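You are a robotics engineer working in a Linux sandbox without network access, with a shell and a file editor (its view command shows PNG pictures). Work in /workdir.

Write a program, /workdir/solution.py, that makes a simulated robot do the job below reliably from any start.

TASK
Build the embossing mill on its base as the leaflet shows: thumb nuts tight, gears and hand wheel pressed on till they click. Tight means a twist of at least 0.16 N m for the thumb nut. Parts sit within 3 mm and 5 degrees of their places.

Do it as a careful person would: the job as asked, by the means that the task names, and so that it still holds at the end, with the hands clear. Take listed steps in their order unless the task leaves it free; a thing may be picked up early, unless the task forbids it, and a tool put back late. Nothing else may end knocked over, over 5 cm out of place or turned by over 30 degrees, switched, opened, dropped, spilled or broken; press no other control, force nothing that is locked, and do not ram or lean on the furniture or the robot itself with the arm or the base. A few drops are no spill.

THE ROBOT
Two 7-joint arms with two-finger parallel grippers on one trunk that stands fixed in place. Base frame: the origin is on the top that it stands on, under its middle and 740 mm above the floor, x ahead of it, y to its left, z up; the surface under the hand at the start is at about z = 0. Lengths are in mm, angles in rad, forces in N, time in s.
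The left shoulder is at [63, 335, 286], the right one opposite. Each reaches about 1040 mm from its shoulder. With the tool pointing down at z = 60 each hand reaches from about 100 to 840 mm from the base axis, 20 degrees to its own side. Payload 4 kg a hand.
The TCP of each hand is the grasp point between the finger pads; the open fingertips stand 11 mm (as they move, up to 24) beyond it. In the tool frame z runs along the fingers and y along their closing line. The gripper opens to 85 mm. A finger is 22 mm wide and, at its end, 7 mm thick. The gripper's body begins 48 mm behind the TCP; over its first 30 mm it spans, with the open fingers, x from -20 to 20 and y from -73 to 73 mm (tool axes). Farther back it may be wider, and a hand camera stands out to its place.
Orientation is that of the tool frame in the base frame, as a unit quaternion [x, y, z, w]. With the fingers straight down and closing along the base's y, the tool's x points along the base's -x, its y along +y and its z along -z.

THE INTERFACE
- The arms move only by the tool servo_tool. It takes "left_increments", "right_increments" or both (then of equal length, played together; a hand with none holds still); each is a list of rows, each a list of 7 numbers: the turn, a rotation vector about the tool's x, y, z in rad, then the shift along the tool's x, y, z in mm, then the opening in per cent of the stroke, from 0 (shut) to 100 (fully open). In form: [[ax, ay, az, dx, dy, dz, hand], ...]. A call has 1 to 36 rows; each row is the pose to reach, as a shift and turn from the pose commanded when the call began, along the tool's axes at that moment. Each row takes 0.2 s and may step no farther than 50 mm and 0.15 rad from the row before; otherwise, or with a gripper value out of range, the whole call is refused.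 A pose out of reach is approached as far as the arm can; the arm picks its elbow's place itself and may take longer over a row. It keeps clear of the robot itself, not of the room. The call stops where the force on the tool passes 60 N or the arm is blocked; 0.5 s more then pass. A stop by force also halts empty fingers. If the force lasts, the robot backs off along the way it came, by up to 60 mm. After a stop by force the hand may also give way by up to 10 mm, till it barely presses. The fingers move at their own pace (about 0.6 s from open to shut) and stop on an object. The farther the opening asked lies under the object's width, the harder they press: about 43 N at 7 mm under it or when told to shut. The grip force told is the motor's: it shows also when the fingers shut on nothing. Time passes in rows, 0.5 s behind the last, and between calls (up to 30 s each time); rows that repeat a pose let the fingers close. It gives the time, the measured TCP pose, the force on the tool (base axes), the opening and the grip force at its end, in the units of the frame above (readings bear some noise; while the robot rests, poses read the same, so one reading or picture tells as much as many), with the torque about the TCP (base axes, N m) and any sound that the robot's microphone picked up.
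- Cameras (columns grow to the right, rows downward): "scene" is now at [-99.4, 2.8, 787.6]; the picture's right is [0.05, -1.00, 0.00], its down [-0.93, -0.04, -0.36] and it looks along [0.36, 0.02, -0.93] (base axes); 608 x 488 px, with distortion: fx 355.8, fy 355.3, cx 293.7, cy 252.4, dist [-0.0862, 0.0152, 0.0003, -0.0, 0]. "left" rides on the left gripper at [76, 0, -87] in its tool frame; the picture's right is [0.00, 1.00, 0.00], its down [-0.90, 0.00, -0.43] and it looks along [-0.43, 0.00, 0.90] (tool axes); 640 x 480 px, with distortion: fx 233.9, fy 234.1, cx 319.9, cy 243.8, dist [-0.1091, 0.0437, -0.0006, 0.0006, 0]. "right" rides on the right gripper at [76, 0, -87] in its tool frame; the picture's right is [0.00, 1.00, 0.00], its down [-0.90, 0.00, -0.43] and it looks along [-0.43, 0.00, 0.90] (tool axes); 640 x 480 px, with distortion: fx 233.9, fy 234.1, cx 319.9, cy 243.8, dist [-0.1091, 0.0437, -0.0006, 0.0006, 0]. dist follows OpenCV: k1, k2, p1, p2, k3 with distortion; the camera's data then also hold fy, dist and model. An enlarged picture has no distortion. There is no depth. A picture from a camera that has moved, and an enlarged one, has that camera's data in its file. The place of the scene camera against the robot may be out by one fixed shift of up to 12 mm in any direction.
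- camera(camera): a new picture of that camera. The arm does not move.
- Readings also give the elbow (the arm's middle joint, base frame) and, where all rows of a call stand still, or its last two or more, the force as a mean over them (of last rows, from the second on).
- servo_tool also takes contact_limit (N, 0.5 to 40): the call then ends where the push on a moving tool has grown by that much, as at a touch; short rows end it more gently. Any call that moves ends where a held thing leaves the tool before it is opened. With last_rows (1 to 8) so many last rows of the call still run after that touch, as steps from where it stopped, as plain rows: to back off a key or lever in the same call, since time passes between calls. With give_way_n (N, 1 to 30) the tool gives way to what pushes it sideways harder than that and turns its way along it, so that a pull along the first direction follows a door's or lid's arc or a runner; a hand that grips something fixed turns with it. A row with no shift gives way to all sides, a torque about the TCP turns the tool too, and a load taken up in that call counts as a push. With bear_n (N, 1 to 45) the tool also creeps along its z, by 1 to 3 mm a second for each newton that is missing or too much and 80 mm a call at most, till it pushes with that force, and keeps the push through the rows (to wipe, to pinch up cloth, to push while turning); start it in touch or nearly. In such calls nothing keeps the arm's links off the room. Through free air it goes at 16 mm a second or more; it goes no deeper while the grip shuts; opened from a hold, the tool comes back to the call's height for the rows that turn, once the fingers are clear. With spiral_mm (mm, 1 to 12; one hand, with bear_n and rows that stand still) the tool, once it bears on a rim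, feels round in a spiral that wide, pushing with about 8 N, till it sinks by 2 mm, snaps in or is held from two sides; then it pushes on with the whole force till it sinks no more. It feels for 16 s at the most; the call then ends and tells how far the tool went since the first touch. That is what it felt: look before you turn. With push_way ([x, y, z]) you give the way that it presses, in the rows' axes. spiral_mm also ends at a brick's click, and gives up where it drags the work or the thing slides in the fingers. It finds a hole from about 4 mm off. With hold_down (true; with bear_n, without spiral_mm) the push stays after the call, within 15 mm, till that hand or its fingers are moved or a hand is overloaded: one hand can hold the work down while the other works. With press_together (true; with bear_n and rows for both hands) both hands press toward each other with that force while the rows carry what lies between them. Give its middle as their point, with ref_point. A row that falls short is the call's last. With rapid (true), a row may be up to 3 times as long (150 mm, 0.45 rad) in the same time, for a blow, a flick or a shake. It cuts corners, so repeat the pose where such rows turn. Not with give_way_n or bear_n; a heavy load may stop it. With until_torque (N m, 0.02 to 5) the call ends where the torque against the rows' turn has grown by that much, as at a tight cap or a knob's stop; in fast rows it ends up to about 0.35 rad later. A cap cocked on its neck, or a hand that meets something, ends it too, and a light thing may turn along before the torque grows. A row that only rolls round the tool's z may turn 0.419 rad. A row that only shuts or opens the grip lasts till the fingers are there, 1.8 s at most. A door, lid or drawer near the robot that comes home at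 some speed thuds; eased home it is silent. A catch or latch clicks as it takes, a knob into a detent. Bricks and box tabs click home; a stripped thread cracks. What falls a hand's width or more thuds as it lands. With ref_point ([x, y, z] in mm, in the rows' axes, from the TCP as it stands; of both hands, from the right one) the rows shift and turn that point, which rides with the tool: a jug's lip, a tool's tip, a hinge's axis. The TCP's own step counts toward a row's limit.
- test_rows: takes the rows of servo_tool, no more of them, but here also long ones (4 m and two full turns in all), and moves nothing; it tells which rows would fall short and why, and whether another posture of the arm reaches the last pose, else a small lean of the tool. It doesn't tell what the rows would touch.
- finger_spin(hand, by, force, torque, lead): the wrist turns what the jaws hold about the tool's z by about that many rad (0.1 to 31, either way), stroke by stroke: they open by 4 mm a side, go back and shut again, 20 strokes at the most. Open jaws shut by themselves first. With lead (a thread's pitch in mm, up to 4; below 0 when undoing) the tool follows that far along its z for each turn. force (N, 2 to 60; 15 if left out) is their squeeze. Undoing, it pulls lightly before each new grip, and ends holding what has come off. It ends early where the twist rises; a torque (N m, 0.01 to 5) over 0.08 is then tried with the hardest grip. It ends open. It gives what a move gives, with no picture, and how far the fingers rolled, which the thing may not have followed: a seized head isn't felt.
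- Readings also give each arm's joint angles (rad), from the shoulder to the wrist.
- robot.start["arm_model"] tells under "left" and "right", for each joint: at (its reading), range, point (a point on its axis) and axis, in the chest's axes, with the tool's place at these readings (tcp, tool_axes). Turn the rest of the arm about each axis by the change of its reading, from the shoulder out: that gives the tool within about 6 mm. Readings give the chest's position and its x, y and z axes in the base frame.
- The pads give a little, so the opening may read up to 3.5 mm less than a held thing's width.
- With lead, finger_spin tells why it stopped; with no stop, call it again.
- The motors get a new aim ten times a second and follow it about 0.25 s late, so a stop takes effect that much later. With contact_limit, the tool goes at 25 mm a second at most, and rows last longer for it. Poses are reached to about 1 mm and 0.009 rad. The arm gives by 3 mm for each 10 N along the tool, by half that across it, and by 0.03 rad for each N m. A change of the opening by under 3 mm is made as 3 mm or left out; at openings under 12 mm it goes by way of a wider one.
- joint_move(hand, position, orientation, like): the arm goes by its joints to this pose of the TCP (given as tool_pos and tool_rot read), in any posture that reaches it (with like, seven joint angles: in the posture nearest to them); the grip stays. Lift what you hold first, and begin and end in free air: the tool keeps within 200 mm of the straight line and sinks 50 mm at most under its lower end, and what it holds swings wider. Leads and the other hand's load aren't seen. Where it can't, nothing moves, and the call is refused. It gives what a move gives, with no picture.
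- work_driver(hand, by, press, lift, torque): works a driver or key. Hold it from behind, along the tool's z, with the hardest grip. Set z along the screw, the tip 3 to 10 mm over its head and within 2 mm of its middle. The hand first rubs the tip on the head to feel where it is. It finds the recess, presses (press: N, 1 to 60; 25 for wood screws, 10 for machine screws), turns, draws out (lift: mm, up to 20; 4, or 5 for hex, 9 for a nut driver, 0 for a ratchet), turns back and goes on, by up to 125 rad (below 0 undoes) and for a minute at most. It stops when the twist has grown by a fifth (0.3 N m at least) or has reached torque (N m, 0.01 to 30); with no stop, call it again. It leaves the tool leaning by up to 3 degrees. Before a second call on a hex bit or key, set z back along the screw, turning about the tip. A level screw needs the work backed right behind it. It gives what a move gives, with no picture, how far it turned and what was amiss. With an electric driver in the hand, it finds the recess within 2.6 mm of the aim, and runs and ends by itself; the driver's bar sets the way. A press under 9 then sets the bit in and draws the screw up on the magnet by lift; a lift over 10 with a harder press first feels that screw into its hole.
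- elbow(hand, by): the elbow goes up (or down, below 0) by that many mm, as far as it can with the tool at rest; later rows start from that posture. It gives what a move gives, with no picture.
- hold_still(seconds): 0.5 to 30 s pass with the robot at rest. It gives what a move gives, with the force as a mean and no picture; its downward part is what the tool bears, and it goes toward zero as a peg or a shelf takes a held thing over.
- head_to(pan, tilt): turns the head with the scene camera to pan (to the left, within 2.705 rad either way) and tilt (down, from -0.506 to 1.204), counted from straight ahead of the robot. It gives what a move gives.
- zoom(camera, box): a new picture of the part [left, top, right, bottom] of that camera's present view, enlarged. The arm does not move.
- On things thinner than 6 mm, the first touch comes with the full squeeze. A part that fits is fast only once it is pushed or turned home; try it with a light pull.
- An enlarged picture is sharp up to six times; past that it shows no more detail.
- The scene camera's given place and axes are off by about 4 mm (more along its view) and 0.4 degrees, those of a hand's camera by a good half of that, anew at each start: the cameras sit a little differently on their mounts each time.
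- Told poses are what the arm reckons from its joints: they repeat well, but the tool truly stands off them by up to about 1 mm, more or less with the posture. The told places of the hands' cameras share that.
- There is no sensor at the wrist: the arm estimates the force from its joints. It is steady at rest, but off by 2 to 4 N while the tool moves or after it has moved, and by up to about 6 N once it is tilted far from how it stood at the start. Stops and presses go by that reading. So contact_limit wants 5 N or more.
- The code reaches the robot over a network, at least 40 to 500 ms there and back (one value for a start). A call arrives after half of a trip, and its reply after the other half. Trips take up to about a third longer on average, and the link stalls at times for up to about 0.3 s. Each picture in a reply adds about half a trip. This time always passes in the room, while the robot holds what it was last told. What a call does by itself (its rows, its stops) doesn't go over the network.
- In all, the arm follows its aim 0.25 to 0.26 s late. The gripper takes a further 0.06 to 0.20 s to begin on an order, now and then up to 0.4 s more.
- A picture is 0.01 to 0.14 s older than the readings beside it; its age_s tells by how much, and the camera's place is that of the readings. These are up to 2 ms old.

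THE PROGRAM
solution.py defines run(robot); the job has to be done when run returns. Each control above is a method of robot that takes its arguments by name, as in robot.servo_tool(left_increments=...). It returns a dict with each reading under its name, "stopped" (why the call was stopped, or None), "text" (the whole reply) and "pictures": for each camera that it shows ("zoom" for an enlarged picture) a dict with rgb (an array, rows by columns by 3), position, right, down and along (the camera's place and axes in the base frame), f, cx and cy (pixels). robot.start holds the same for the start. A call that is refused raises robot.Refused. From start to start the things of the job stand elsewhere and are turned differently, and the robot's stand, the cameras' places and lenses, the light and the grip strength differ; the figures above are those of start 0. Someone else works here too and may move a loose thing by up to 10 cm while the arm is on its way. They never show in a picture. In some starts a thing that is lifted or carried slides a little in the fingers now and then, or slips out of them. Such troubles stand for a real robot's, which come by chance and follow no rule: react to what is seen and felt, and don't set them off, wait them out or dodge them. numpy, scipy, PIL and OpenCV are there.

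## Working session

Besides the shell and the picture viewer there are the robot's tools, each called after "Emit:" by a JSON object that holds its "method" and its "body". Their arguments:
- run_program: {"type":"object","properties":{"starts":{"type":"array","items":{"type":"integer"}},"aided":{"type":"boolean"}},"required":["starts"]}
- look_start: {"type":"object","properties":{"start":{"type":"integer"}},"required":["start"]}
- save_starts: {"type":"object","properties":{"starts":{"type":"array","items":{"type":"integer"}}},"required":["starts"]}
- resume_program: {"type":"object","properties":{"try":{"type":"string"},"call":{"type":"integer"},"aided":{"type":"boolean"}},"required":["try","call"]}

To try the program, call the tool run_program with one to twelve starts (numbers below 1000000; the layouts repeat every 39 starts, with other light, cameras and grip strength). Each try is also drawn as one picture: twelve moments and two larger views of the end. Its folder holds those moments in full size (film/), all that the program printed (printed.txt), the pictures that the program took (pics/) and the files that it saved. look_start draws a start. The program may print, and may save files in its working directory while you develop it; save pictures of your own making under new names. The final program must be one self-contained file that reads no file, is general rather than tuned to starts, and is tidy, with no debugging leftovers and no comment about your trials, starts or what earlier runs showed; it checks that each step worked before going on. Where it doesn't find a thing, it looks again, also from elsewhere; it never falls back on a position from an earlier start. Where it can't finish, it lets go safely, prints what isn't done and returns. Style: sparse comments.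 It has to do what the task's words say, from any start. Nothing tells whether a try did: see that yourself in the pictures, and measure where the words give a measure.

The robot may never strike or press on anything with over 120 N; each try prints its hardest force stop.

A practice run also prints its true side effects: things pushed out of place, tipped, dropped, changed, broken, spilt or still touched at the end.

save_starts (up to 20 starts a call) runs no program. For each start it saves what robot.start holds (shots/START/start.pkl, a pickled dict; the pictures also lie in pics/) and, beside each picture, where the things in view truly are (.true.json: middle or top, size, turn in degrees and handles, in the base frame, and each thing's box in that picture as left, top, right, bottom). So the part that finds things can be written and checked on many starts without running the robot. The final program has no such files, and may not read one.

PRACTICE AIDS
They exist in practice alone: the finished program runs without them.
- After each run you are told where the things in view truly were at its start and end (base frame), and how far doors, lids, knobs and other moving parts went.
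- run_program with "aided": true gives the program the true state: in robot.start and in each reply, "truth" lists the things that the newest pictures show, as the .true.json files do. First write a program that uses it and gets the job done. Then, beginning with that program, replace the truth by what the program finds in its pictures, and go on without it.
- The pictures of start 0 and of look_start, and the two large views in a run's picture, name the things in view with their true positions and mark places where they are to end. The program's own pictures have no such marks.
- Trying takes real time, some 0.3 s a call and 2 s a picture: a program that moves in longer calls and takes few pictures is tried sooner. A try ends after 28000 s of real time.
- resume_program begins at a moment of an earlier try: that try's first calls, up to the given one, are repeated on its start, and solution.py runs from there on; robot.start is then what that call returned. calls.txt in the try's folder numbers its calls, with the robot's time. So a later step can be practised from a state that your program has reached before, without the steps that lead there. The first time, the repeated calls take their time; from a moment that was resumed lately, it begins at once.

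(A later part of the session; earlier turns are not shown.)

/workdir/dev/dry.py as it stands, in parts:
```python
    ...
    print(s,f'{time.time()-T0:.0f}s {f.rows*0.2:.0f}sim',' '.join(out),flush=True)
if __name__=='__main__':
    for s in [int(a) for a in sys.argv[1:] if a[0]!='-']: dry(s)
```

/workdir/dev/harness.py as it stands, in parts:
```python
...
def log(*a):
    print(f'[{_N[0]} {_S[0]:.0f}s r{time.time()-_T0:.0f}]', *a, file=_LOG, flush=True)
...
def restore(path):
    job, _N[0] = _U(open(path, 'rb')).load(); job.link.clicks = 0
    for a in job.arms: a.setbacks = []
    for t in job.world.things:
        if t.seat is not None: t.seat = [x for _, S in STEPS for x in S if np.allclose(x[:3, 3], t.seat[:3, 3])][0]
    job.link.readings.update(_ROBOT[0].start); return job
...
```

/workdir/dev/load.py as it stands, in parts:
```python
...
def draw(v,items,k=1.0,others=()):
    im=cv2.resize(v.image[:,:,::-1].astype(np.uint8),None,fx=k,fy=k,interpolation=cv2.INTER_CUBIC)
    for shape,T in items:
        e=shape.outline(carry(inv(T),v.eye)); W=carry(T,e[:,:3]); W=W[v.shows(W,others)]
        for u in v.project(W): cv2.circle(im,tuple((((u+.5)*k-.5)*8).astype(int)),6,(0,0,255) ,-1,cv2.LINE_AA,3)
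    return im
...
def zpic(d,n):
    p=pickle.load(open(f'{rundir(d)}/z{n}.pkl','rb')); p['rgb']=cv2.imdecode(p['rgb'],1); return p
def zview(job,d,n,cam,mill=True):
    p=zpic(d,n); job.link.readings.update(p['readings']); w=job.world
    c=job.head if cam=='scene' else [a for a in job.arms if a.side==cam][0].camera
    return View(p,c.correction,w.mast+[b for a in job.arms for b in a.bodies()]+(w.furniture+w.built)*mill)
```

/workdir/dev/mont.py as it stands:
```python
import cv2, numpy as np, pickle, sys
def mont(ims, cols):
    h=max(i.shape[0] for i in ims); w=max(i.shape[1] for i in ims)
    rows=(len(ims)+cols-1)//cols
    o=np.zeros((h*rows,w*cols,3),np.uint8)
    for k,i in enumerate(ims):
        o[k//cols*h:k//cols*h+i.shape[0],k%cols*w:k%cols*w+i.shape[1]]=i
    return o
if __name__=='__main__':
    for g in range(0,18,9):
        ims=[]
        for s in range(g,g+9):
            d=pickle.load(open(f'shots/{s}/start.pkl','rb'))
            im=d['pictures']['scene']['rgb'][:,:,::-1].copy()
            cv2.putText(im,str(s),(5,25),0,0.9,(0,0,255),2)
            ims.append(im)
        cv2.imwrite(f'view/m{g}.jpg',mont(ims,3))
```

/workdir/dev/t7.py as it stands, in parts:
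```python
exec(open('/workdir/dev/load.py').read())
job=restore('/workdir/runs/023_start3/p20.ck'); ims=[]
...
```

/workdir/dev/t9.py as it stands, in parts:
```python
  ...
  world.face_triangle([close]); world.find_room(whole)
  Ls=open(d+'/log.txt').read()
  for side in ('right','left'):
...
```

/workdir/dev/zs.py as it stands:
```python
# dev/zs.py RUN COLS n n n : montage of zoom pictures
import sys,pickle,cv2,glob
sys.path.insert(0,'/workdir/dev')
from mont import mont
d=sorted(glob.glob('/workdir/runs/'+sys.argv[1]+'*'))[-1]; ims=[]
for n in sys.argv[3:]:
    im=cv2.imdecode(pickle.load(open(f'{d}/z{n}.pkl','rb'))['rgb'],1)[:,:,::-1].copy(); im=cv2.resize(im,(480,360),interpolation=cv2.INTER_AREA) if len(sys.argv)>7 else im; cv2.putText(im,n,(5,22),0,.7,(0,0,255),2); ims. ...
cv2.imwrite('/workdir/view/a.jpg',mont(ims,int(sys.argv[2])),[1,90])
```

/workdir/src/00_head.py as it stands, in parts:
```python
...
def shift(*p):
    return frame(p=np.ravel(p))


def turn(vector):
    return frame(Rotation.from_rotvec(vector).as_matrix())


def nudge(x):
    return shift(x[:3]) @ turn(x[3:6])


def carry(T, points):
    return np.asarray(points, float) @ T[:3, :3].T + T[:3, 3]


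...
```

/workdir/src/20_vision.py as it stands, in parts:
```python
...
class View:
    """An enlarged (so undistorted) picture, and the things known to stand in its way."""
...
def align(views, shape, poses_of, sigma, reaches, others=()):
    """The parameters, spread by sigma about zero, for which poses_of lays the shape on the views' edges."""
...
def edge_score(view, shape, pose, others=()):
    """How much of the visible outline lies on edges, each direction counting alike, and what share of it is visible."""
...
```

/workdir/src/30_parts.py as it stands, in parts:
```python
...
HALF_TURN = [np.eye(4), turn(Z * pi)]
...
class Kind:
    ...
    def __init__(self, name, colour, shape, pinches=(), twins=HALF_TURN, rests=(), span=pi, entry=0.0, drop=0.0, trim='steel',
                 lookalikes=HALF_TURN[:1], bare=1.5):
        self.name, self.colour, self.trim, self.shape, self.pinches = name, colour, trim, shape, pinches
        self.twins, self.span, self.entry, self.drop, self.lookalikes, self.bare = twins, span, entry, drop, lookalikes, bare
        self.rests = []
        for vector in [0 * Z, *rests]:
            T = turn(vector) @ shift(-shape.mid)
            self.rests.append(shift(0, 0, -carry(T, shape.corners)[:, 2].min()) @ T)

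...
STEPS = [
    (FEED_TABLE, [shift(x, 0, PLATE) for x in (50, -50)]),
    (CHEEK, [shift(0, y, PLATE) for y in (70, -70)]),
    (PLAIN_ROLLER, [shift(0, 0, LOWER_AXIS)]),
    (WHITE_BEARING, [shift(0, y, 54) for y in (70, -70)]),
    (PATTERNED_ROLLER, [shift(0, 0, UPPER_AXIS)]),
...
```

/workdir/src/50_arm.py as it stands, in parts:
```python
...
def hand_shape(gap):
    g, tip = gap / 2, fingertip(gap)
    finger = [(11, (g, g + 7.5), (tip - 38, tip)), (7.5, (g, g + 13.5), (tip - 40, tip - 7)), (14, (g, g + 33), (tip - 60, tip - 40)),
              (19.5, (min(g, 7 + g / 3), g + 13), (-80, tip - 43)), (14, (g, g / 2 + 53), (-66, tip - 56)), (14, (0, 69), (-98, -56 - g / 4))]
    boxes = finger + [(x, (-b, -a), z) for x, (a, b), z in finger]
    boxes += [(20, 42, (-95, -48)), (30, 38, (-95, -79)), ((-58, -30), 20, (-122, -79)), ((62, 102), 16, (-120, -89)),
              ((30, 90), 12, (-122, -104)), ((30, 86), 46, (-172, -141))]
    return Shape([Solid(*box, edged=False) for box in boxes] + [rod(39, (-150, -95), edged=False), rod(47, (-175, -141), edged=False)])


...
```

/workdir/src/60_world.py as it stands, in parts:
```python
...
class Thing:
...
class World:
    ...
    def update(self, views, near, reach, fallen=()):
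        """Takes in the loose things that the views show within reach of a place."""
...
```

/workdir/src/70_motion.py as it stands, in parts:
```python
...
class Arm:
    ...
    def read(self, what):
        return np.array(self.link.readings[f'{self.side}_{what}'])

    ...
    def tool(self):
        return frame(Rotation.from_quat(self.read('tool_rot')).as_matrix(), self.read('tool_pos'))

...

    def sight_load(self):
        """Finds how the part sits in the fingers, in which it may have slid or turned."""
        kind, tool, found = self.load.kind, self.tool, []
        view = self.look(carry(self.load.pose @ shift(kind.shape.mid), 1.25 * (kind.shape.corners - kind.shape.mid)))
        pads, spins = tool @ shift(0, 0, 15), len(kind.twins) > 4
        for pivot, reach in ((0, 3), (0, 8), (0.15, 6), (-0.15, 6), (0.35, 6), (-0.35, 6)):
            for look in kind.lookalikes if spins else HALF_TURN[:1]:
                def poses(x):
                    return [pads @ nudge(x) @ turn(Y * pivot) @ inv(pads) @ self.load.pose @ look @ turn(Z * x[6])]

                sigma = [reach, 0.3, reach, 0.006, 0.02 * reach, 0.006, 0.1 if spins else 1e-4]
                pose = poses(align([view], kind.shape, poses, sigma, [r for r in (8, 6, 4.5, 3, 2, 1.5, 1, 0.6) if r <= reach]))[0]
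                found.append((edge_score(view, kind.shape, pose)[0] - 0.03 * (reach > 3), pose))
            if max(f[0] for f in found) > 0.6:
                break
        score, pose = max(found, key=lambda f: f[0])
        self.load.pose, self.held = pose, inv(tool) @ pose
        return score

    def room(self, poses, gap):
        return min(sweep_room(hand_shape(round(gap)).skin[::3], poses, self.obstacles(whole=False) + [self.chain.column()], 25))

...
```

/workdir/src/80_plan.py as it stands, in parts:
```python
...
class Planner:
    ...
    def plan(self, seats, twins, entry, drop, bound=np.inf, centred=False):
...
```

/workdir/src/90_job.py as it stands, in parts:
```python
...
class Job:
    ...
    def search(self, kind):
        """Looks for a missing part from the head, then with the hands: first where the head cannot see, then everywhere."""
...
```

View /workdir/shots/17/pics/000_scene.png

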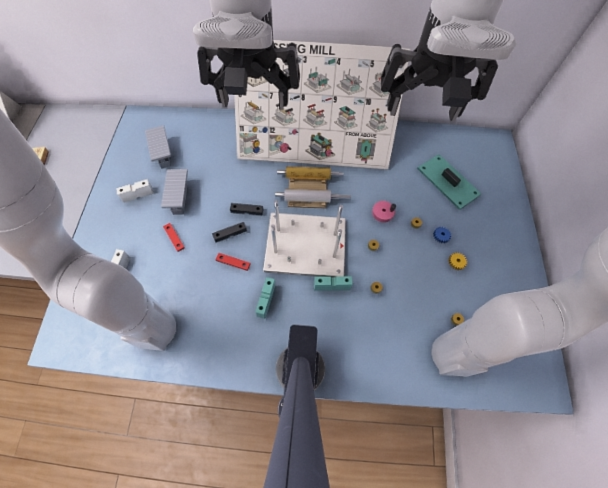

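```bash
cd /workdir; dev/l 023_start20 1000 260 | sed -n 14,60p; python3 dev/zs.py 023_start20 3 31 33 36 37 2>&1 | tail -1; ls runs/023_start20 | head -80 | tr '\n' ' '
```

```text
[28 56s r115] mill [296.66 109.97 0.06 -0.02 0.05 -0.04] bench [-348.84 -597.9 448.95 601.63] corr [([ 1.47, 1.04, 4.29, -0.11, 0.22, -0.08]), ([ 0.1 , 1.36, 1.24, -0.22, -0.05, -0.22]), ([ 7.56, 3.5 , -5.44, 0.71, -0. , 0.04])]
[28 56s r115] ===== 1 feed table
[28 56s r115] choose ('feed table', 'left', 1.13, 'grasp', ([ -0. , 0. , 55.64, 127.26, 127.26, -0.04]), 'tilt', 0, 'open', (70.0), 'rel', 0.0, ([-50., 0., 14.])) (0.2s)
[29 84s r139] sv left 33 {} [441.6, 267.5, 140.5] gap 70.5 F [-0.9, -0.4, 0.1] err [ 0.9 1. -0.1 -0.1 -0.4 -0. ] 
[30 84s r141] update 18 [('feed table', 439.6, 269.0, 26.2, 179, 1.57)]
[30 84s r141] choose ('feed table', 'left', 0.03, 'grasp', ([ 0. , 0.01, 55.64, 127.24, 127.24, -0.08]), 'tilt', 0, 'open', (70.0), 'rel', 0.0, ([-50., 0., 14.])) (0.2s)
[31 87s r144] sv left 2 {} [439.4, 269.5, 78.0] gap 70.5 F [-0.9, -1.2, -0.7] err [ 1.2 1.3 -0.3 0. -0. -0. ] 
[32 89s r147] sv left 1 {'cl': 9} [439.6, 268.7, 54.2] gap 70.5 F [-1.4, -0.3, 0.0] err [ 1.2 1. -0.4 0.2 0. -0.1] 
[33 90s r148] sv left 1 {'cl': 40} [439.8, 268.7, 54.1] gap 45.2 F [-1.3, -0.5, 0.0] err [ 1.4 1. -0.5 0.3 -0.1 -0.1] 
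[33 90s r148] PRINT the fingers did not close on the feed table; trying again
[34 94s r152] sv left 2 {'cl': 20} [439.8, 269.2, 124.3] gap 70.5 F [-1.7, -0.4, 0.0] err [ 1.3 1.1 -0.3 0.3 -0.1 -0.1] 
[35 96s r154] sv left 5 {} [439.0, 267.2, 237.3] gap 85.3 F [-0.2, -0.1, -0.4] err [ 0.7 0.2 -0.3 0.2 0. 0.1] 
[36 96s r156] update 17 []
[37 96s r162] update 17 [('black bearing', 328.0, 331.3, 8.6, 65, 1.73), ('black bearing', 214.3, 246.8, 8.6, 26, 1.63), ('patterned roller', 485.2, 83.9, 21.5, -3, 1.06), ('plain roller', 413.7, 81.1, 21.1, -6, 1.05)]
[37 96s r162] choose ('feed table', 'left', 0.79, 'grasp', ([ -0. , -0. , 55.64, -127.25, 127.25, 0.06]), 'tilt', 0, 'open', (70.0), 'rel', 0.0, ([50., 0., 14.])) (0.2s)
[38 106s r171] sv left 21 {} [600.3, 450.8, 140.7] gap 70.5 F [0.5, -1.6, 0.8] err [ 1.1 0.8 0.3 0. 0. -0.2] 
[39 106s r173] update 17 [('feed table', 599.3, 450.1, 27.2, 125, 1.63)]
[39 106s r174] choose ('feed table', 'left', 0.06, 'grasp', ([ -0. , 0. , 55.63, 127.28, -127.28, 0.01]), 'tilt', 0, 'open', (70.0), 'rel', 0.0, ([50., 0., 14.])) (0.1s)
[40 108s r176] sv left 2 {} [600.1, 450.2, 79.1] gap 70.5 F [0.3, 0.7, 1.1] err [ 2. 1. 0.3 -0.1 -0. -0.3] 
[41 110s r178] sv left 1 {'cl': 9} [598.8, 449.8, 54.9] gap 70.5 F [-1.5, 0.4, 1.8] err [ 1.6 0.7 -0.1 0.2 0.1 0.2] 
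[42 112s r181] sv left 1 {'cl': 40} [598.7, 449.7, 55.0] gap 53.6 F [-1.4, 0.7, 4.4] err [ 1.5 0.6 -0. 0.1 0.1 0.2] 
[43 116s r191] sv left 20 {} [344.9, 111.9, 98.2] gap 53.6 F [-1.2, -0.5, -1.7] err [ 0.8 1.6 -0.9 0.1 0.2 -0.2] 
[44 116s r192] sight_load 0.73 moved [-1.3 -0.23 -1.98] [-0.01 -2.17 -0.32] at [-1.3 -0.23 26.15]
[45 116s r193] sight_seat (([ 0.21, 0.23, 0.13, 0.01, -0.15, 0.02]), 'part', ([-2.32, -0.62, 30.43, -2.17, 0.25, -0.06])) (1.4s)
[46 118s r195] sv left 2 {} [347.7, 109.8, 91.7] gap 53.6 F [-0.8, -0.7, -1.5] err [ 1.4 0.9 -1. 0.1 -0.4 -0. ] 
[47 119s r198] sv left 7 {'cl': 8} [347.1, 110.7, 90.1] gap 53.6 F [-0.2, -0.1, 0.1] err [ 0. 0. 0. 0. 0. -0.] STOP stopped in row 2 (left hand): CONTACT
[48 124s r207] sv left 3 {'bear_n': 9, 'push_way': ([-0.04, -0. , 1. ]), 'spiral_mm': 3} [348.1, 108.3, 68.8] gap 53.6 F [-0.9, -0.7, 0.0] err [ 0. 0. 0. -0. 0. 0.] STOP stopped in row 3 (left hand): it sank and bears again, or is held from two sides; the comm
[48 124s r207] text:  the left tool went since the first touch: [0.7, -2.3, -21.1] | stopped in row 3 (left hand): it sank and bears again, or is held from two sides; the commanded pose is now the measured one
[48 124s r207] pressed 21.3 moment [-0.15 -0.26 0.32]
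[48 124s r207] advance (True, (0.4, 4.5, 4, 8), 'part', ([ 1. , -3.91, 1.01, -1.84, 0.08, 0.34])) (11.5s)
[48 124s r207] advance (True, (0.4, 4.5, 45, 15), 'part', ([ 1. , -3.91, 1.01, -1.84, 0.08, 0.34])) (0.0s)
[49 126s r209] sv left 1 {'cl': 40} [348.1, 108.2, 68.8] gap 60.9 F [-0.9, -0.8, 0.4] err [ 0. -0.1 0. -0. 0. 0. ] 
[50 127s r210] sv left 2 {} [347.9, 107.9, 96.3] gap 60.9 F [0.1, -0.3, 0.2] err [-0.2 -0.4 -0.5 -0.1 -0.1 -0. ] 
[51 127s r211] offset ('feed table', 0.85, ([ 0.64, -1. , -0.85, 0.15, 0.24, 0.01])) (1.1s)
[51 127s r211] CKPT p1 call 51
[51 127s r211] ===== 2 feed table
[52 133s r216] sv left 22 {} [525.9, 328.3, 795.6] gap 60.9 F [-3.2, -0.4, -1.4] err [-0.3 0.2 0.2 -0.1 0. -0.1] 
[58 133s r243] update 17 [('hand wheel', 437.9, -372.8, 20.0, 62, 1.77), ('blue gear', 332.4, -172.7, 6.0, 21, 1.71), ('black bearing', 328.6, 331.4, 8.9, 65, 1.71), ('pressure pad', 134.1, 217.2, 3.9, 92, 1.7), ('thumb nut', 397.1, -69.2, 9.0, 0, 1.68), ('sid
[58 133s r243] choose ('feed table', 'left', 1.82, 'grasp', ([ 0. , 0. , 55.63, 127.28, 127.28, -0. ]), 'tilt', 0, 'open', (70.0), 'rel', 0.0, ([-50., 0., 14.])) (0.1s)
[59 163s r264] sv left 32 {} [487.0, 245.6, 140.0] gap 69.9 F [-0.7, -1.9, 0.5] err [ 0.1 -0.1 -0.3 0.1 0. -0.1] 
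[60 163s r267] update 16 []
[61 163s r272] update 16 [('black bearing', 327.2, 331.5, 8.3, 65, 1.7), ('patterned roller', 486.0, 84.1, 21.2, -6, 1.02)]
[62 173s r277] sv left 19 {} [524.1, 330.3, 794.6] gap 69.9 F [-1.8, -0.8, -1.0] err [-0.5 0.2 -0.3 -0.2 0.3 0. ] 
[68 173s r300] update 17 [('hand wheel', 437.8, -372.8, 20.0, 62, 1.77), ('blue gear', 332.4, -172.6, 6.0, 21, 1.71), ('pressure pad', 134.1, 217.2, 3.9, 92, 1.71), ('black bearing', 328.6, 331.4, 8.9, 65, 1.71), ('thumb nut', 397.1, -69.2, 9.0, 0, 1.68), ('si
[68 173s r301] choose ('feed table', 'left', 1.83, 'grasp', ([ 0. , -0. , 55.63, -127.28, -127.28, -0. ]), 'tilt', 0, 'open', (70.0), 'rel', 0.0, ([-50., 0., 14.])) (0.1s)
[69 200s r322] sv left 19 {} [489.7, 246.4, 140.0] gap 69.9 F [0.1, -1.0, 0.3] err [-0.3 -0.6 -0.6 -0. 0.1 -0. ] 
[70 200s r326] update 16 []
FileNotFoundError: [Errno 2] No such file or directory: '/workdir/runs/023_start20/z31.pkl'
calls.txt film film.png log.txt p1.ck pics prepared.ck printed.txt solution.py z1.pkl z103.pkl z106.pkl z107.pkl z109.pkl z11.pkl z110.pkl z111.pkl z112.pkl z113.pkl z114.pkl z116.pkl z122.pkl z123.pkl z125.pkl z126.pkl z127.pkl z128.pkl z129.pkl z130.pkl z132.pkl z133.pkl z135.pkl z136.pkl z137.pkl z138.pkl z139.pkl z14.pkl z140.pkl z142.pkl z143.pkl z145.pkl z146.pkl z147.pkl z148.pkl z149.pkl z150.pkl z152.pkl z153.pkl z155.pkl z156.pkl z157.pkl z158.pkl z159.pkl z16.pkl z160.pkl z162.pkl z163.pkl z165.pkl z166.pkl z167.pkl z168.pkl z169.pkl z170.pkl z172.pkl z173.pkl z175.pkl z176.pkl z177.pkl z178.pkl z179.pkl z18.pkl z180.pkl z182.pkl z183.pkl z185.pkl z186.pkl z187.pkl z188.pkl z189.pkl z190.pkl 
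```

```bash
cd /workdir; python3 dev/zs.py 023_start20 3 30 36 37 60 87 97; ls runs/023_start20/film; cat runs/023_start20/calls.txt | sed -n 28,38p
```

```text
00_0s.png
01_31s.png
02_56s.png
03_106s.png
04_133s.png
05_211s.png
06_263s.png
07_355s.png
08_488s.png
09_652s.png
10_776s.png
11_939s.png
28 58.3 s zoom
29 84.3 s servo_tool
30 84.5 s zoom
31 87.4 s servo_tool
32 89.1 s servo_tool
33 90.4 s servo_tool
34 93.9 s servo_tool
35 95.6 s servo_tool
36 95.8 s zoom
37 97.1 s zoom
38 105.8 s servo_tool
```

View /workdir/view/a.jpg

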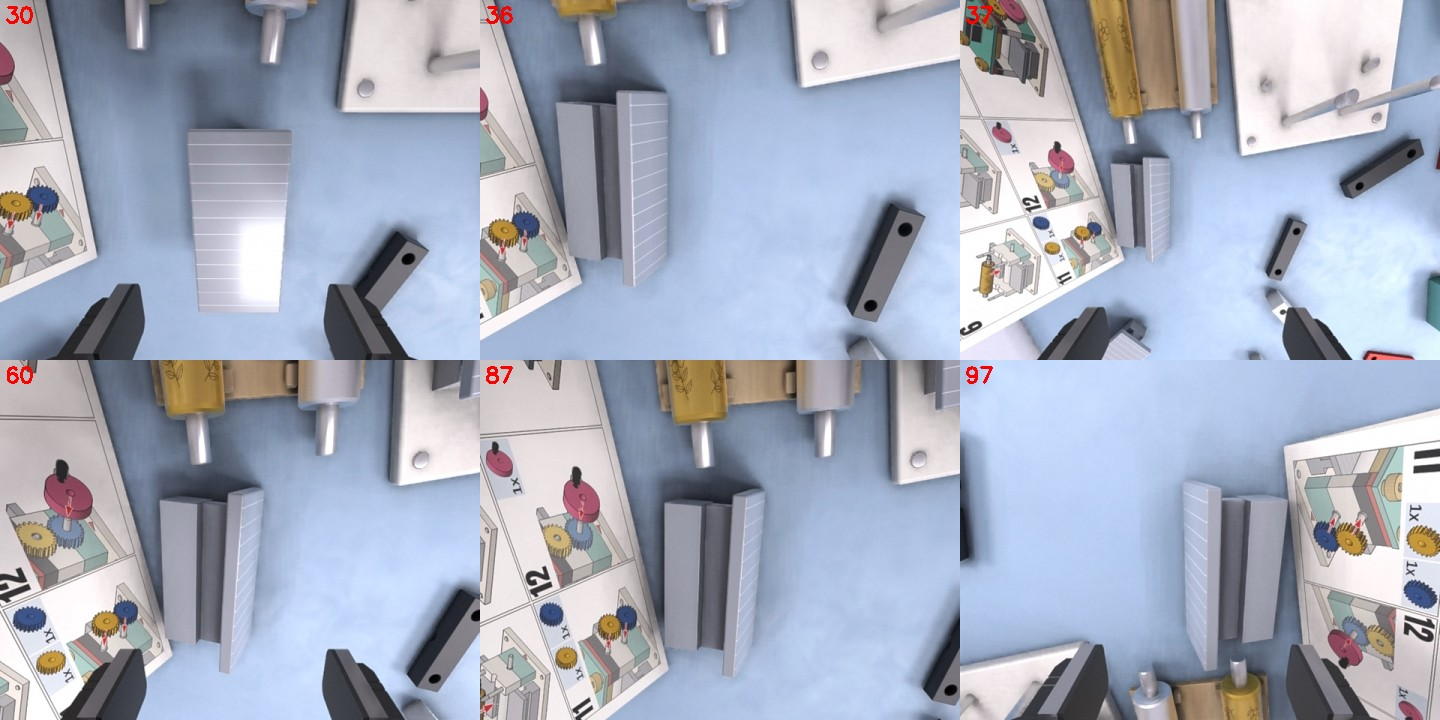

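```bash
cd /workdir; for r in 020_start17 021_start17 022_start17 022_start30 022_start12 023_start3 023_start8 023_start12; do echo == $r; dev/l $r 10000 150 | grep -E "=====|sight_load|PRINT|offset" | sed -e 's/\[\([0-9]*\) [0-9]*s r[0-9]*\]/\1/' | tr '\n' ';' | sed -e 's/;[0-9]* =====/\n/g' -e 's/sight_load/SL/g; s/ at \[[^]]*\]//g; s/([0-9.]*s)//g' | cut -c1-260; echo; done
```

```text
== 020_start17
36 SL 0.86 moved [-0.91 0.1 0.11] [ 0.01 0.57 -0. ];

== 021_start17

== 022_start17
28 ===== 1 feed table;35 SL 0.73 moved [0.62 0.48 6.08] [ 0.16 -1.32 0.07];39 SL 0.26 moved [4.12 0.02 5.93] [-0. 19.44 0.02];43 offset ('feed table', 0.72, ([-0.21, 0.2 , -0.55, 0.37, 0.06, -0.04])) 
 2 feed table;49 PRINT the feed table left the fingers; trying again;58 SL 0.65 moved [-2.93 0. -7.57] [ 0. -5.94 -0.03];67 SL 0.64 moved [-0.18 -0.06 0.05] [-0.04 -0.1 0.08];76 SL 0.68 moved [-0.86 -0.09 -6.22] [-0.04 -1.15 0.01];84 PRINT the feed table does 

== 022_start30
28 ===== 1 feed table;35 SL 0.68 moved [ 0.27 -0.1 -3.67] [-0.02 -0.89 0.05];40 SL 0.68 moved [-3.61 -0.02 2.69] [-0.03 4.57 0.03];44 offset ('feed table', 0.84, ([-1.02, 0.99, -0.99, 0.57, 0.47, 0.12])) 
 2 feed table;53 SL 0.78 moved [ 0.08 -0.41 -0.69] [-0.11 -0.79 -0.13];57 SL 0.28 moved [1.94 0.03 2.42] [-0.03 16.92 0.11];61 offset ('feed table', 0.77, ([ 0.56, 0.71, -1.19, 0.72, -0.06, -0.12])) 
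 3 side cheek;70 SL 0.9 moved [ 0.31 0.51 -0.26] [0.19 0.05 0.07];75 SL 0.6 moved [-2.05 -0.02 3.91] [-0. 10.82 0.03];79 offset ('side cheek', 0.91, ([-0.32, 0.13, -0.42, -0.13, -0.24, 0.3 ])) 
 4 side cheek;

== 022_start12

== 023_start3
28 ===== 1 feed table;35 SL 0.77 moved [ 0.63 -0.12 0.41] [-0.1 -0.48 0.01];41 offset ('feed table', 0.81, ([-0.71, 0.62, -0.72, 0.65, 0.11, -0.07])) 
 2 feed table;48 SL 0.81 moved [ 0.69 -0.05 1.03] [ 0.08 -0.52 0.02];54 offset ('feed table', 0.7, ([ 0.08, 0.65, -0.51, 0.23, 0.25, 0.1 ])) 
 3 side cheek;61 SL 0.88 moved [-1.16 1.08 -0.33] [ 0.08 -0.56 0.09];69 offset ('side cheek', 0.87, ([-0.12, -0.37, -0.15, -0.06, 0.48, 0. ])) 
 4 side cheek;85 SL 0.83 moved [-0.94 1.05 -0.09] [ 0.12 -0.63 0.2 ];96 SL 0.89 moved [ 0.05 0.92 -0.6 ] [-0.03 -0.45 -0.01];104 offset ('side cheek', 0.86, ([-0.41, -0.32, -1.47, 0.01, -0.21, -0.13])) 
 5 plain roller;111 SL 0.83 moved [ 1.71 -0.03 -0.1 ] [ 0. -0.39 -0.14];117 offset ('plain roller', 0.73, ([-0.19, -0.02, -1.07, 0.42, 0. , -0.25])) 
 6 white bearing;125 SL 0.92 moved [0.29 0.63 0.51] [-0.17 -0.25 0.02];132 offset ('white bearing', 0.93, ([-1.13, 0.27, -0.83, 0.04, 0.1 , -0.38])) 
 7 white bearing;140 SL 0.87 moved [0.26 0. 0.6 ] [ 0.03 -0.47 -0.2 ];147 offset ('white bearing', 0.8, ([-0.3 , -0.57, -1.01, -0.41, -0.35, 0.26])) 
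 8 patterned roller;154 SL 0.6 moved [-0.41 -0.79 -1.29] [ 0.01 -6. -0.64];161 offset ('patterned roller', 0.66, ([-0.44, -0.19, -0.2 , 1.4 , 0.01, -0.34])) 
 9 black bearing;169 SL 0.86 moved [-1.04 1.3 0.48] [-0.02 -0.33 -0.09];176 offset ('black bearing', 0.91, ([-0.08, -0.34, -1.74, -0.58, 1.13, -0.24])) 
 10 black bearing;183 SL 0.87 moved [-1.58 -1.35 -0.59] [ 0.01 -0.46 -0.01];191 offset ('black bearing', 0.9, ([ 0.14, 0.06, -2.36, 0.24, -0.54, -0.23])) 
 11 pressure pad;198 SL 0.94 moved [-1.57 -0.89 -0.24] [ 0.08 -0.15 -0.09];206 offset ('pressure pad', 0.94, ([ 0.74, 0.8 , -1.15, -0.17, 0.24, 0.06])) 
 12 pressure pad;213 SL 0.88 moved [ 0.09 1.05 -0.82] [-0.09 0.07 -0.23];220 offset ('pressure pad', 0.92, ([-0.55, 0.67, -0.85, -0.09, -0.35, 0.05])) 
 13 top bridge;227 SL 0.82 moved [ 1.65 0.08 -0.51] [-0.13 0.05 0.14];234 offset ('top bridge', 0.76, ([-0.25, 0.35, -0.69, -0.02, 0.45, -0.09])) 
 14 thumb nut;243 SL 0.94 moved [-0.71 0. 0.48] [-0.01 0.41 -0. ];252 offset ('thumb nut', 0.86, ([ 0.34, -0.4 , -0.53, -0.3 , 0.82, 0. ])) 
 18 yellow gear;260 SL 0.92 moved [ 0.65 0.38 -0.14] [-0.02 -0.24 0.1 ];270 offset ('yellow gear', 0.85, ([-0.15, -1.16, -1.35, -0.88, -0.37, -1.86])) 
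 19 blue gear;275 PRINT the fingers did not close on the blue gear; trying again;285 SL 0.94 moved [-1.72 -0.9 -1.01] [-0.1 -0.32 -0.02];295 offset ('blue gear', 0.49, ([-0.03, -0.09, -0.53, -0.2 , 0.15, -0.13])) 
 20 hand wheel;308 PRINT the left hand has no room; trying another way;316 SL 0.81 moved [-0.25 -0.49 -0.42] [ 1.18 -0.13 1.35];326 offset ('hand wheel', 0.78, ([-0.21, -1.12, -2.26, -0.13, -0.03, 0. ])) ;

== 023_start8
28 ===== 1 feed table;35 SL 0.73 moved [-0.01 0.49 -0.74] [ 0.1 -0.59 0.11];41 offset ('feed table', 0.86, ([-0.42, 0.13, -0.28, -0.02, 0.07, 0.25])) 
 2 feed table;55 SL 0.81 moved [ 0.43 0.37 -1.08] [ 0.07 -0.57 0.17];61 offset ('feed table', 0.78, ([-0.38, 1.11, -1.31, 0.55, 0.3 , -0.32])) 
 3 side cheek;69 SL 0.87 moved [-0.42 -0.7 -0.68] [-0.25 -0.29 0.06];76 offset ('side cheek', 0.82, ([-0.18, -0.3 , -1.4 , 0.08, -0.22, 0.19])) 
 4 side cheek;84 SL 0.83 moved [-0.42 -0.18 0.71] [-0.47 -0.4 0.17];95 SL 0.87 moved [-0.46 -0.51 -0.66] [-0.37 -0.27 -0.06];103 offset ('side cheek', 0.89, ([-0.61, -0.44, -0.44, -0.09, 0.47, 0.36])) 
 5 plain roller;

== 023_start12
28 ===== 1 feed table;35 SL 0.71 moved [-1.02 -0.01 1.02] [ 0.08 0.29 -0.14];41 offset ('feed table', 0.78, ([ 0.08, -0.94, -0.82, -0.25, 0.32, -0.13])) 
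 2 feed table;58 SL 0.61 moved [-0.38 -0.31 0.49] [-0.07 -0.16 -0.1 ];67 offset ('feed table', 0.87, ([ 0.25, 0.4 , -0.94, 0.54, 0.14, 0.33])) 
 3 side cheek;74 SL 0.68 moved [ 0.73 -0.61 -1.15] [-0.28 -0.46 0.06];82 offset ('side cheek', 0.88, ([-1.06, -0.09, -0.44, 0.15, -0.34, -0.2 ])) 
 4 side cheek;90 SL 0.46 moved [3. 0.84 0.34] [-0.09 1.48 0.32];102 SL 0.86 moved [-1.59 -1.14 0.32] [ 0.02 -0.57 0.11];110 offset ('side cheek', 0.89, ([-0.16, -0.54, -0.33, -0.04, 0.59, 0.26])) 
 5 plain roller;118 SL 0.74 moved [ 0.51 1.04 -0.3 ] [-0.06 0.19 -0.29];124 offset ('plain roller', 0.69, ([-0.29, 0.7 , -2.43, 0.34, 0. , -0.53])) 
 6 white bearing;131 SL 0.91 moved [0.43 0.64 0.04] [-0.07 -0.46 0.27];138 offset ('white bearing', 0.86, ([-0.66, -0.09, -0.83, 0.43, -0.12, -0.01])) 
 7 white bearing;143 PRINT the right arm has no free way; trying again;155 SL 0.9 moved [-0.06 -0.64 -0.23] [ 0.2 -0.12 0.14];162 offset ('white bearing', 0.88, ([-0.05, -0.04, -0.51, -0.28, 0.31, -0.19])) 
 8 patterned roller;169 SL 0.58 moved [-1.81 -0.15 -0.46] [-0.01 0.8 -0.19];175 offset ('patterned roller', 0.7, ([ 0.1 , 0.45, -1.05, -0.46, -0. , -0.1 ])) 
 9 black bearing;183 SL 0.87 moved [ 0.26 0.92 -0.02] [-0.03 0.2 0.08];190 offset ('black bearing', 0.89, ([ 0.02, 0.3 , -0.93, 0.13, 0.21, -0.21])) 
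 10 black bearing;197 SL 0.9 moved [-0.59 0.96 1.07] [-0.03 -0.6 -0.06];205 offset ('black bearing', 0.86, ([-0.41, -0.66, -1.51, -0.61, -0.14, -0.31])) 
 11 pressure pad;212 SL 0.92 moved [-0.8 -0.85 -0.26] [ 0.05 -0.92 0.37];220 offset ('pressure pad', 0.9, ([-0.24, -0.04, -0.43, 0.05, 0.33, 0.39])) 
 12 pressure pad;226 PRINT the left arm has no free way; trying again;230 PRINT the left arm has no free way; trying another way;230 PRINT the left arm has no free way; trying another way;230 PRINT the left arm has no free way; trying another way;230 PRINT the
```

```bash
cd /workdir
cat > dev/sl.py <<'EOF'
# replay sight_load on saved zooms: dev/sl.py RUN[:n,n..] ...
exec(open('/workdir/dev/load.py').read())
import re
KINDS={k.name:k for k,_ in STEPS}
def cases(run,only=None):
    d=sorted(glob.glob('/workdir/runs/'+run+'*'))[-1]; ck='prepared'; plan=None
    for l in open(d+'/log.txt'):
        m=re.search(r'CKPT (\w+)',l)
        if m: ck=m[1]
        m=re.search(r"choose \('([a-z ]+)', '(\w+)'.*?'grasp', array\((\[.*?\])\)",l)
        if m: plan=m[1],m[2],np.array(eval(m[3]))
        if '] sight_load' in l:
            n=int(l[1:].split()[0])
            if only and n not in only: continue
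            job=restore(f'{d}/{ck}.ck'); arm=[a for a in job.arms if a.side==plan[1]][0]; p=zpic(d,n); job.link.readings.update(p['readings'])
            kind=KINDS[plan[0]]; g=shift(plan[2][:3])@turn(np.radians(plan[2][3:])); arm.held=inv(g); arm.load=Thing(kind,arm.tool@arm.held)
            yield d,n,job,arm,p,l
if __name__=='__main__':
    ims=[]
    for a in sys.argv[1:]:
        run,_,ns=a.partition(':')
        for d,n,job,arm,p,l in cases(run,ns and [int(x) for x in ns.split(',')]):
            V=[]
            def view(points=None,blockers=(),carrier=None): V.append(View(p,arm.camera.correction,blockers)); return V[-1]
            arm.camera.view=view; _N[0]=n; t=time.time(); r=arm.sight_load()
            im=draw(V[0],[arm.load.body],1); cv2.putText(im,f'{run} {n} {r:.2f} {time.time()-t:.1f}s',(5,22),0,.7,(0,0,255),2); ims.append(im)
    cv2.imwrite('/workdir/view/a.jpg',mont(ims[:9],3),[1,90])
EOF
export OMP_NUM_THREADS=1; python3 dev/sl.py 022_start17:35,58,67,76 022_start30:35,53
```

```text
[35 0s r0] sight_load 0.72 moved [0.63 0.48 6.08] [ 0.16 -1.32  0.07] at [ 0.62  0.48 34.21]
[58 0s r0] sight_load 0.65 moved [-2.93  0.01 -7.53] [ 0.01 -5.93 -0.03] at [-2.94  0.01 20.6 ]
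[67 0s r0] sight_load 0.6 moved [-3.14 -0.06 -7.23] [-0.02 -5.98  0.06] at [-3.14 -0.06 20.9 ]
[76 0s r0] sight_load 0.68 moved [ -4.01  -0.18 -13.51] [-0.06 -7.17  0.03] at [-4.02 -0.18 14.62]
[35 0s r1] sight_load 0.66 moved [ 0.27 -0.09 -3.61] [-0.02 -0.89  0.06] at [ 0.29 -0.09 24.53]
[53 0s r1] sight_load 0.78 moved [ 0.09 -0.41 -0.68] [-0.1  -0.77 -0.13] at [ 0.08 -0.41 27.45]
```

View /workdir/view/a.jpg

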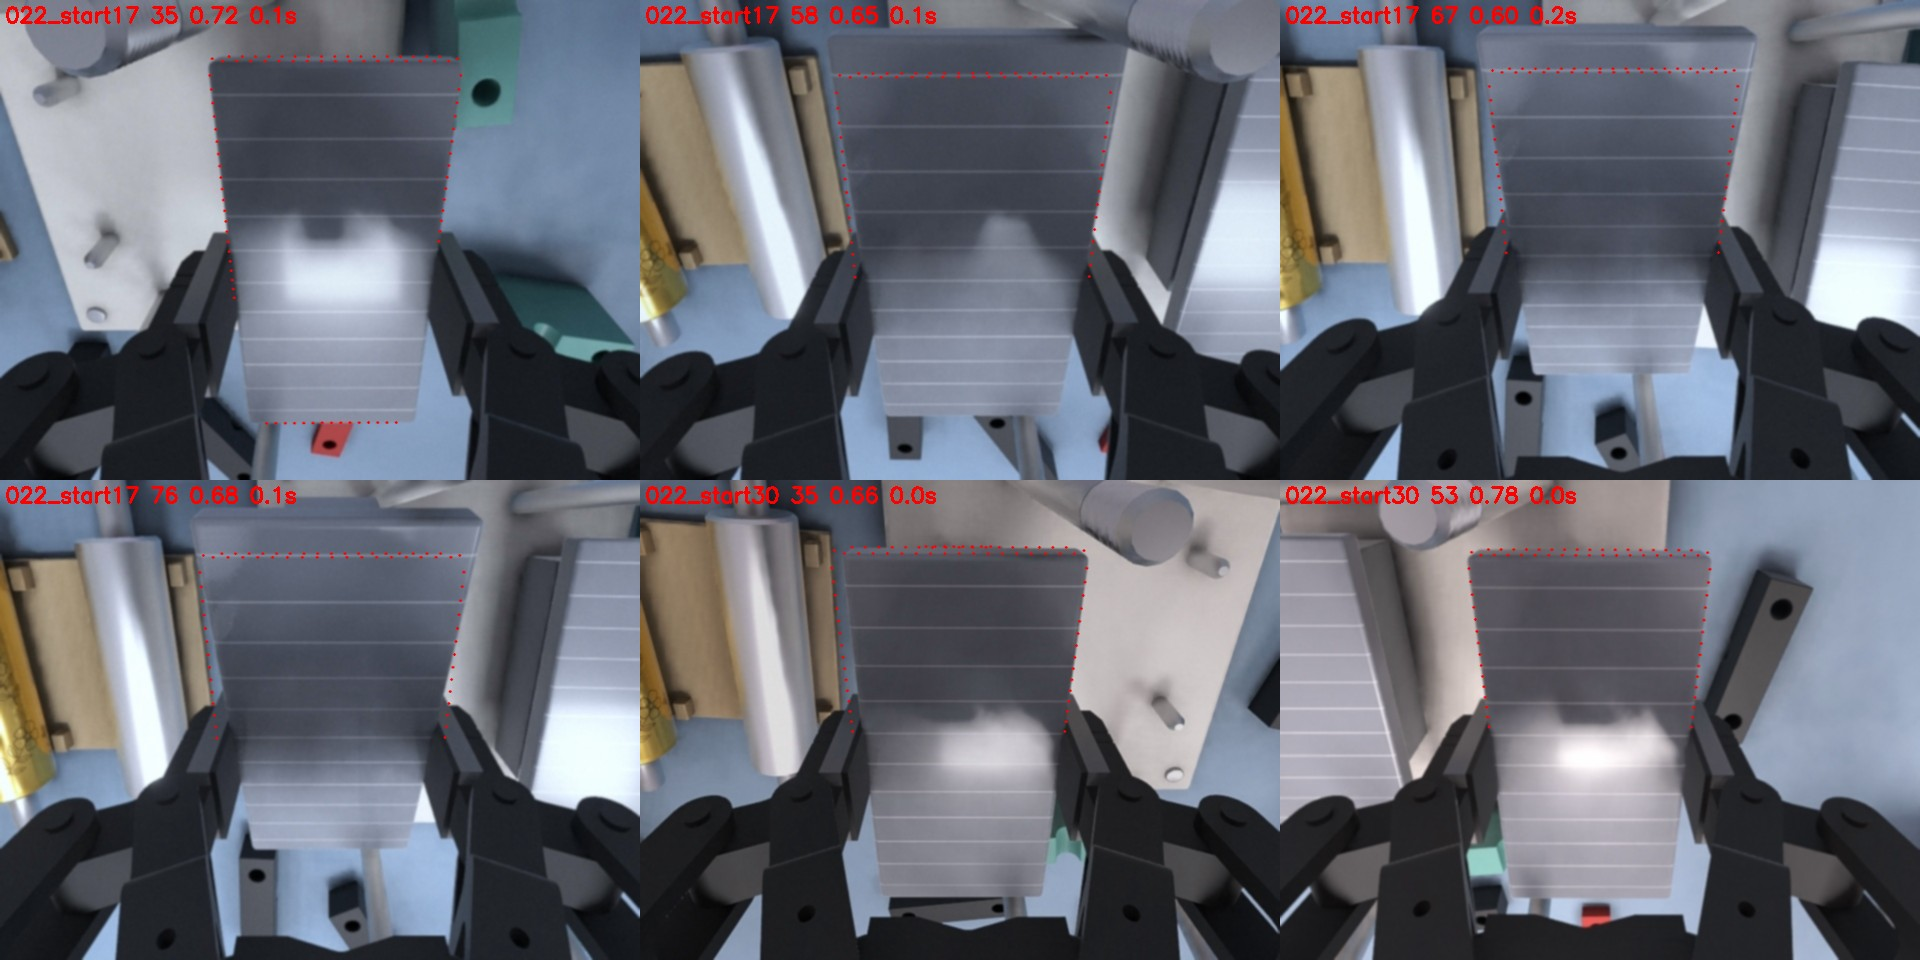

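```bash
cd /workdir; git init -q . 2>/dev/null; printf 'runs\nshots\nview\npics\nstart0\n__pycache__\nsolution.py\ndev/worlds\n' > .gitignore; git add -A >/dev/null 2>&1; git -c user.name=a -c user.email=a@b commit -qm "state before ctx3" ; python3 - <<'EOF'
import re
def sub(f,a,b,n=1):
    s=open(f).read(); assert s.count(a)>=1,(f,a); open(f,'w').write(s.replace(a,b) if n==0 else s.replace(a,b,n))
sub('src/50_arm.py',"""              (19.5, (min(g, 7 + g / 3), g + 13), (-80, tip - 43)), (14, (g, g / 2 + 53), (-66, tip - 56)), (14, (0, 69), (-98, -56 - g / 4))]""",
"""              (19.5, (min(g, 6 + 0.65 * g), g + 13), (tip - 56, tip - 43)), (19.5, (min(g, 7 + g / 3), g + 13), (-80, tip - 56)),
              (14, (g, g / 2 + 53), (-66, tip - 56)), (14, (0, 69), (-98, -56 - g / 4))]""")
sub('src/70_motion.py',open('src/70_motion.py').read().split("    def sight_load(self):")[1].split("    def room(self")[0],
'''
        """Finds how the part sits in the fingers, in which it may have slid or turned; tells how well it is seen."""
        kind, tool, pose, found = self.load.kind, self.tool, self.load.pose, []
        view = self.look(carry(pose @ shift(kind.shape.mid), 1.3 * (kind.shape.corners - kind.shape.mid)))
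        pads, sigma = tool @ shift(0, 0, 15), [4, 0.3, 4, 0.006, 0.08, 0.006, 0.1 if kind.round else 1e-4]
        starts = sorted(itertools.product((0, 7, -7, 15, -15), (0, 7, -6), (0, 0.16, -0.16, 0.36, -0.36)), key=lambda s: norm(np.multiply(s, (1, 1, 45))))
        for tried, (dx, dz, pivot) in enumerate(starts, 1):
            for look in kind.lookalikes if kind.round else HALF_TURN[:1]:
                def poses(x):
                    return [pads @ nudge(x) @ shift(dx, 0, dz) @ turn(Y * pivot) @ inv(pads) @ pose @ look @ turn(Z * x[6])]

                fitted = poses(align([view], kind.shape, poses, sigma, [4.5, 3.5, 3, 2, 1.5, 1, 0.6][2 * (tried == 1):]))[0]
                slide = norm(carry(fitted, kind.shape.mid) - carry(pose, kind.shape.mid)) + 45 * norm(np.cross(fitted[:3, 2], pose[:3, 2]))
                found.append((edge_score(view, kind.shape, fitted)[0] - 0.004 * slide, fitted))
            score, best = max(found, key=lambda f: f[0])
            if score > {1: 0.8, 11: 0.7, 30: 0.6}.get(tried, 1):
                break
        if score > 0.4:
            self.load.pose, self.held = best, inv(tool) @ best
        return score

''')
sub('src/30_parts.py',"""lookalikes, bare
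        self.rests = []""","""lookalikes, bare
        self.round, self.rests = len(twins) > 20, []""")
EOF
export OMP_NUM_THREADS=1; python3 dev/sl.py 022_start17:35,58,67,76 022_start30:35,53 023_start3:154 023_start12:90,169
```

```text
[35 0s r0] sight_load 0.72 moved [0.64 0.57 6.19] [ 0.02 -1.25  0.  ] at [ 0.64  0.57 34.32]
[58 0s r1] sight_load 0.72 moved [ 9.75  0.42 -1.68] [0.16 3.72 0.19] at [ 9.74  0.42 26.45]
[67 0s r2] sight_load 0.63 moved [11.    0.35 -1.73] [0.03 5.44 0.27] at [10.99  0.34 26.4 ]
[76 0s r5] sight_load 0.54 moved [-4.88  0.07 -8.93] [ 0.01 -6.82  0.09] at [-4.89  0.07 19.2 ]
[35 0s r6] sight_load 0.66 moved [ 0.29 -0.12 -3.84] [-0.04 -0.93  0.04] at [ 0.31 -0.12 24.3 ]
[53 0s r7] sight_load 0.77 moved [ 0.09 -0.4  -0.69] [-0.1  -0.79 -0.13] at [ 0.08 -0.4  27.44]
[154 0s r8] sight_load 0.62 moved [ 0.65 -0.89  4.21] [ 0.12 -1.16 -0.55] at [ 0.65 -0.89 17.91]
[90 0s r11] sight_load 0.48 moved [ 2.89  0.8  -0.32] [ 0.03 -0.31  0.41] at [-6.12  0.79 27.29]
[169 0s r15] sight_load 0.59 moved [-1.8  -0.27  0.44] [0.03 1.49 0.01] at [-1.8  -0.27 14.14]bash: git: command not found
```

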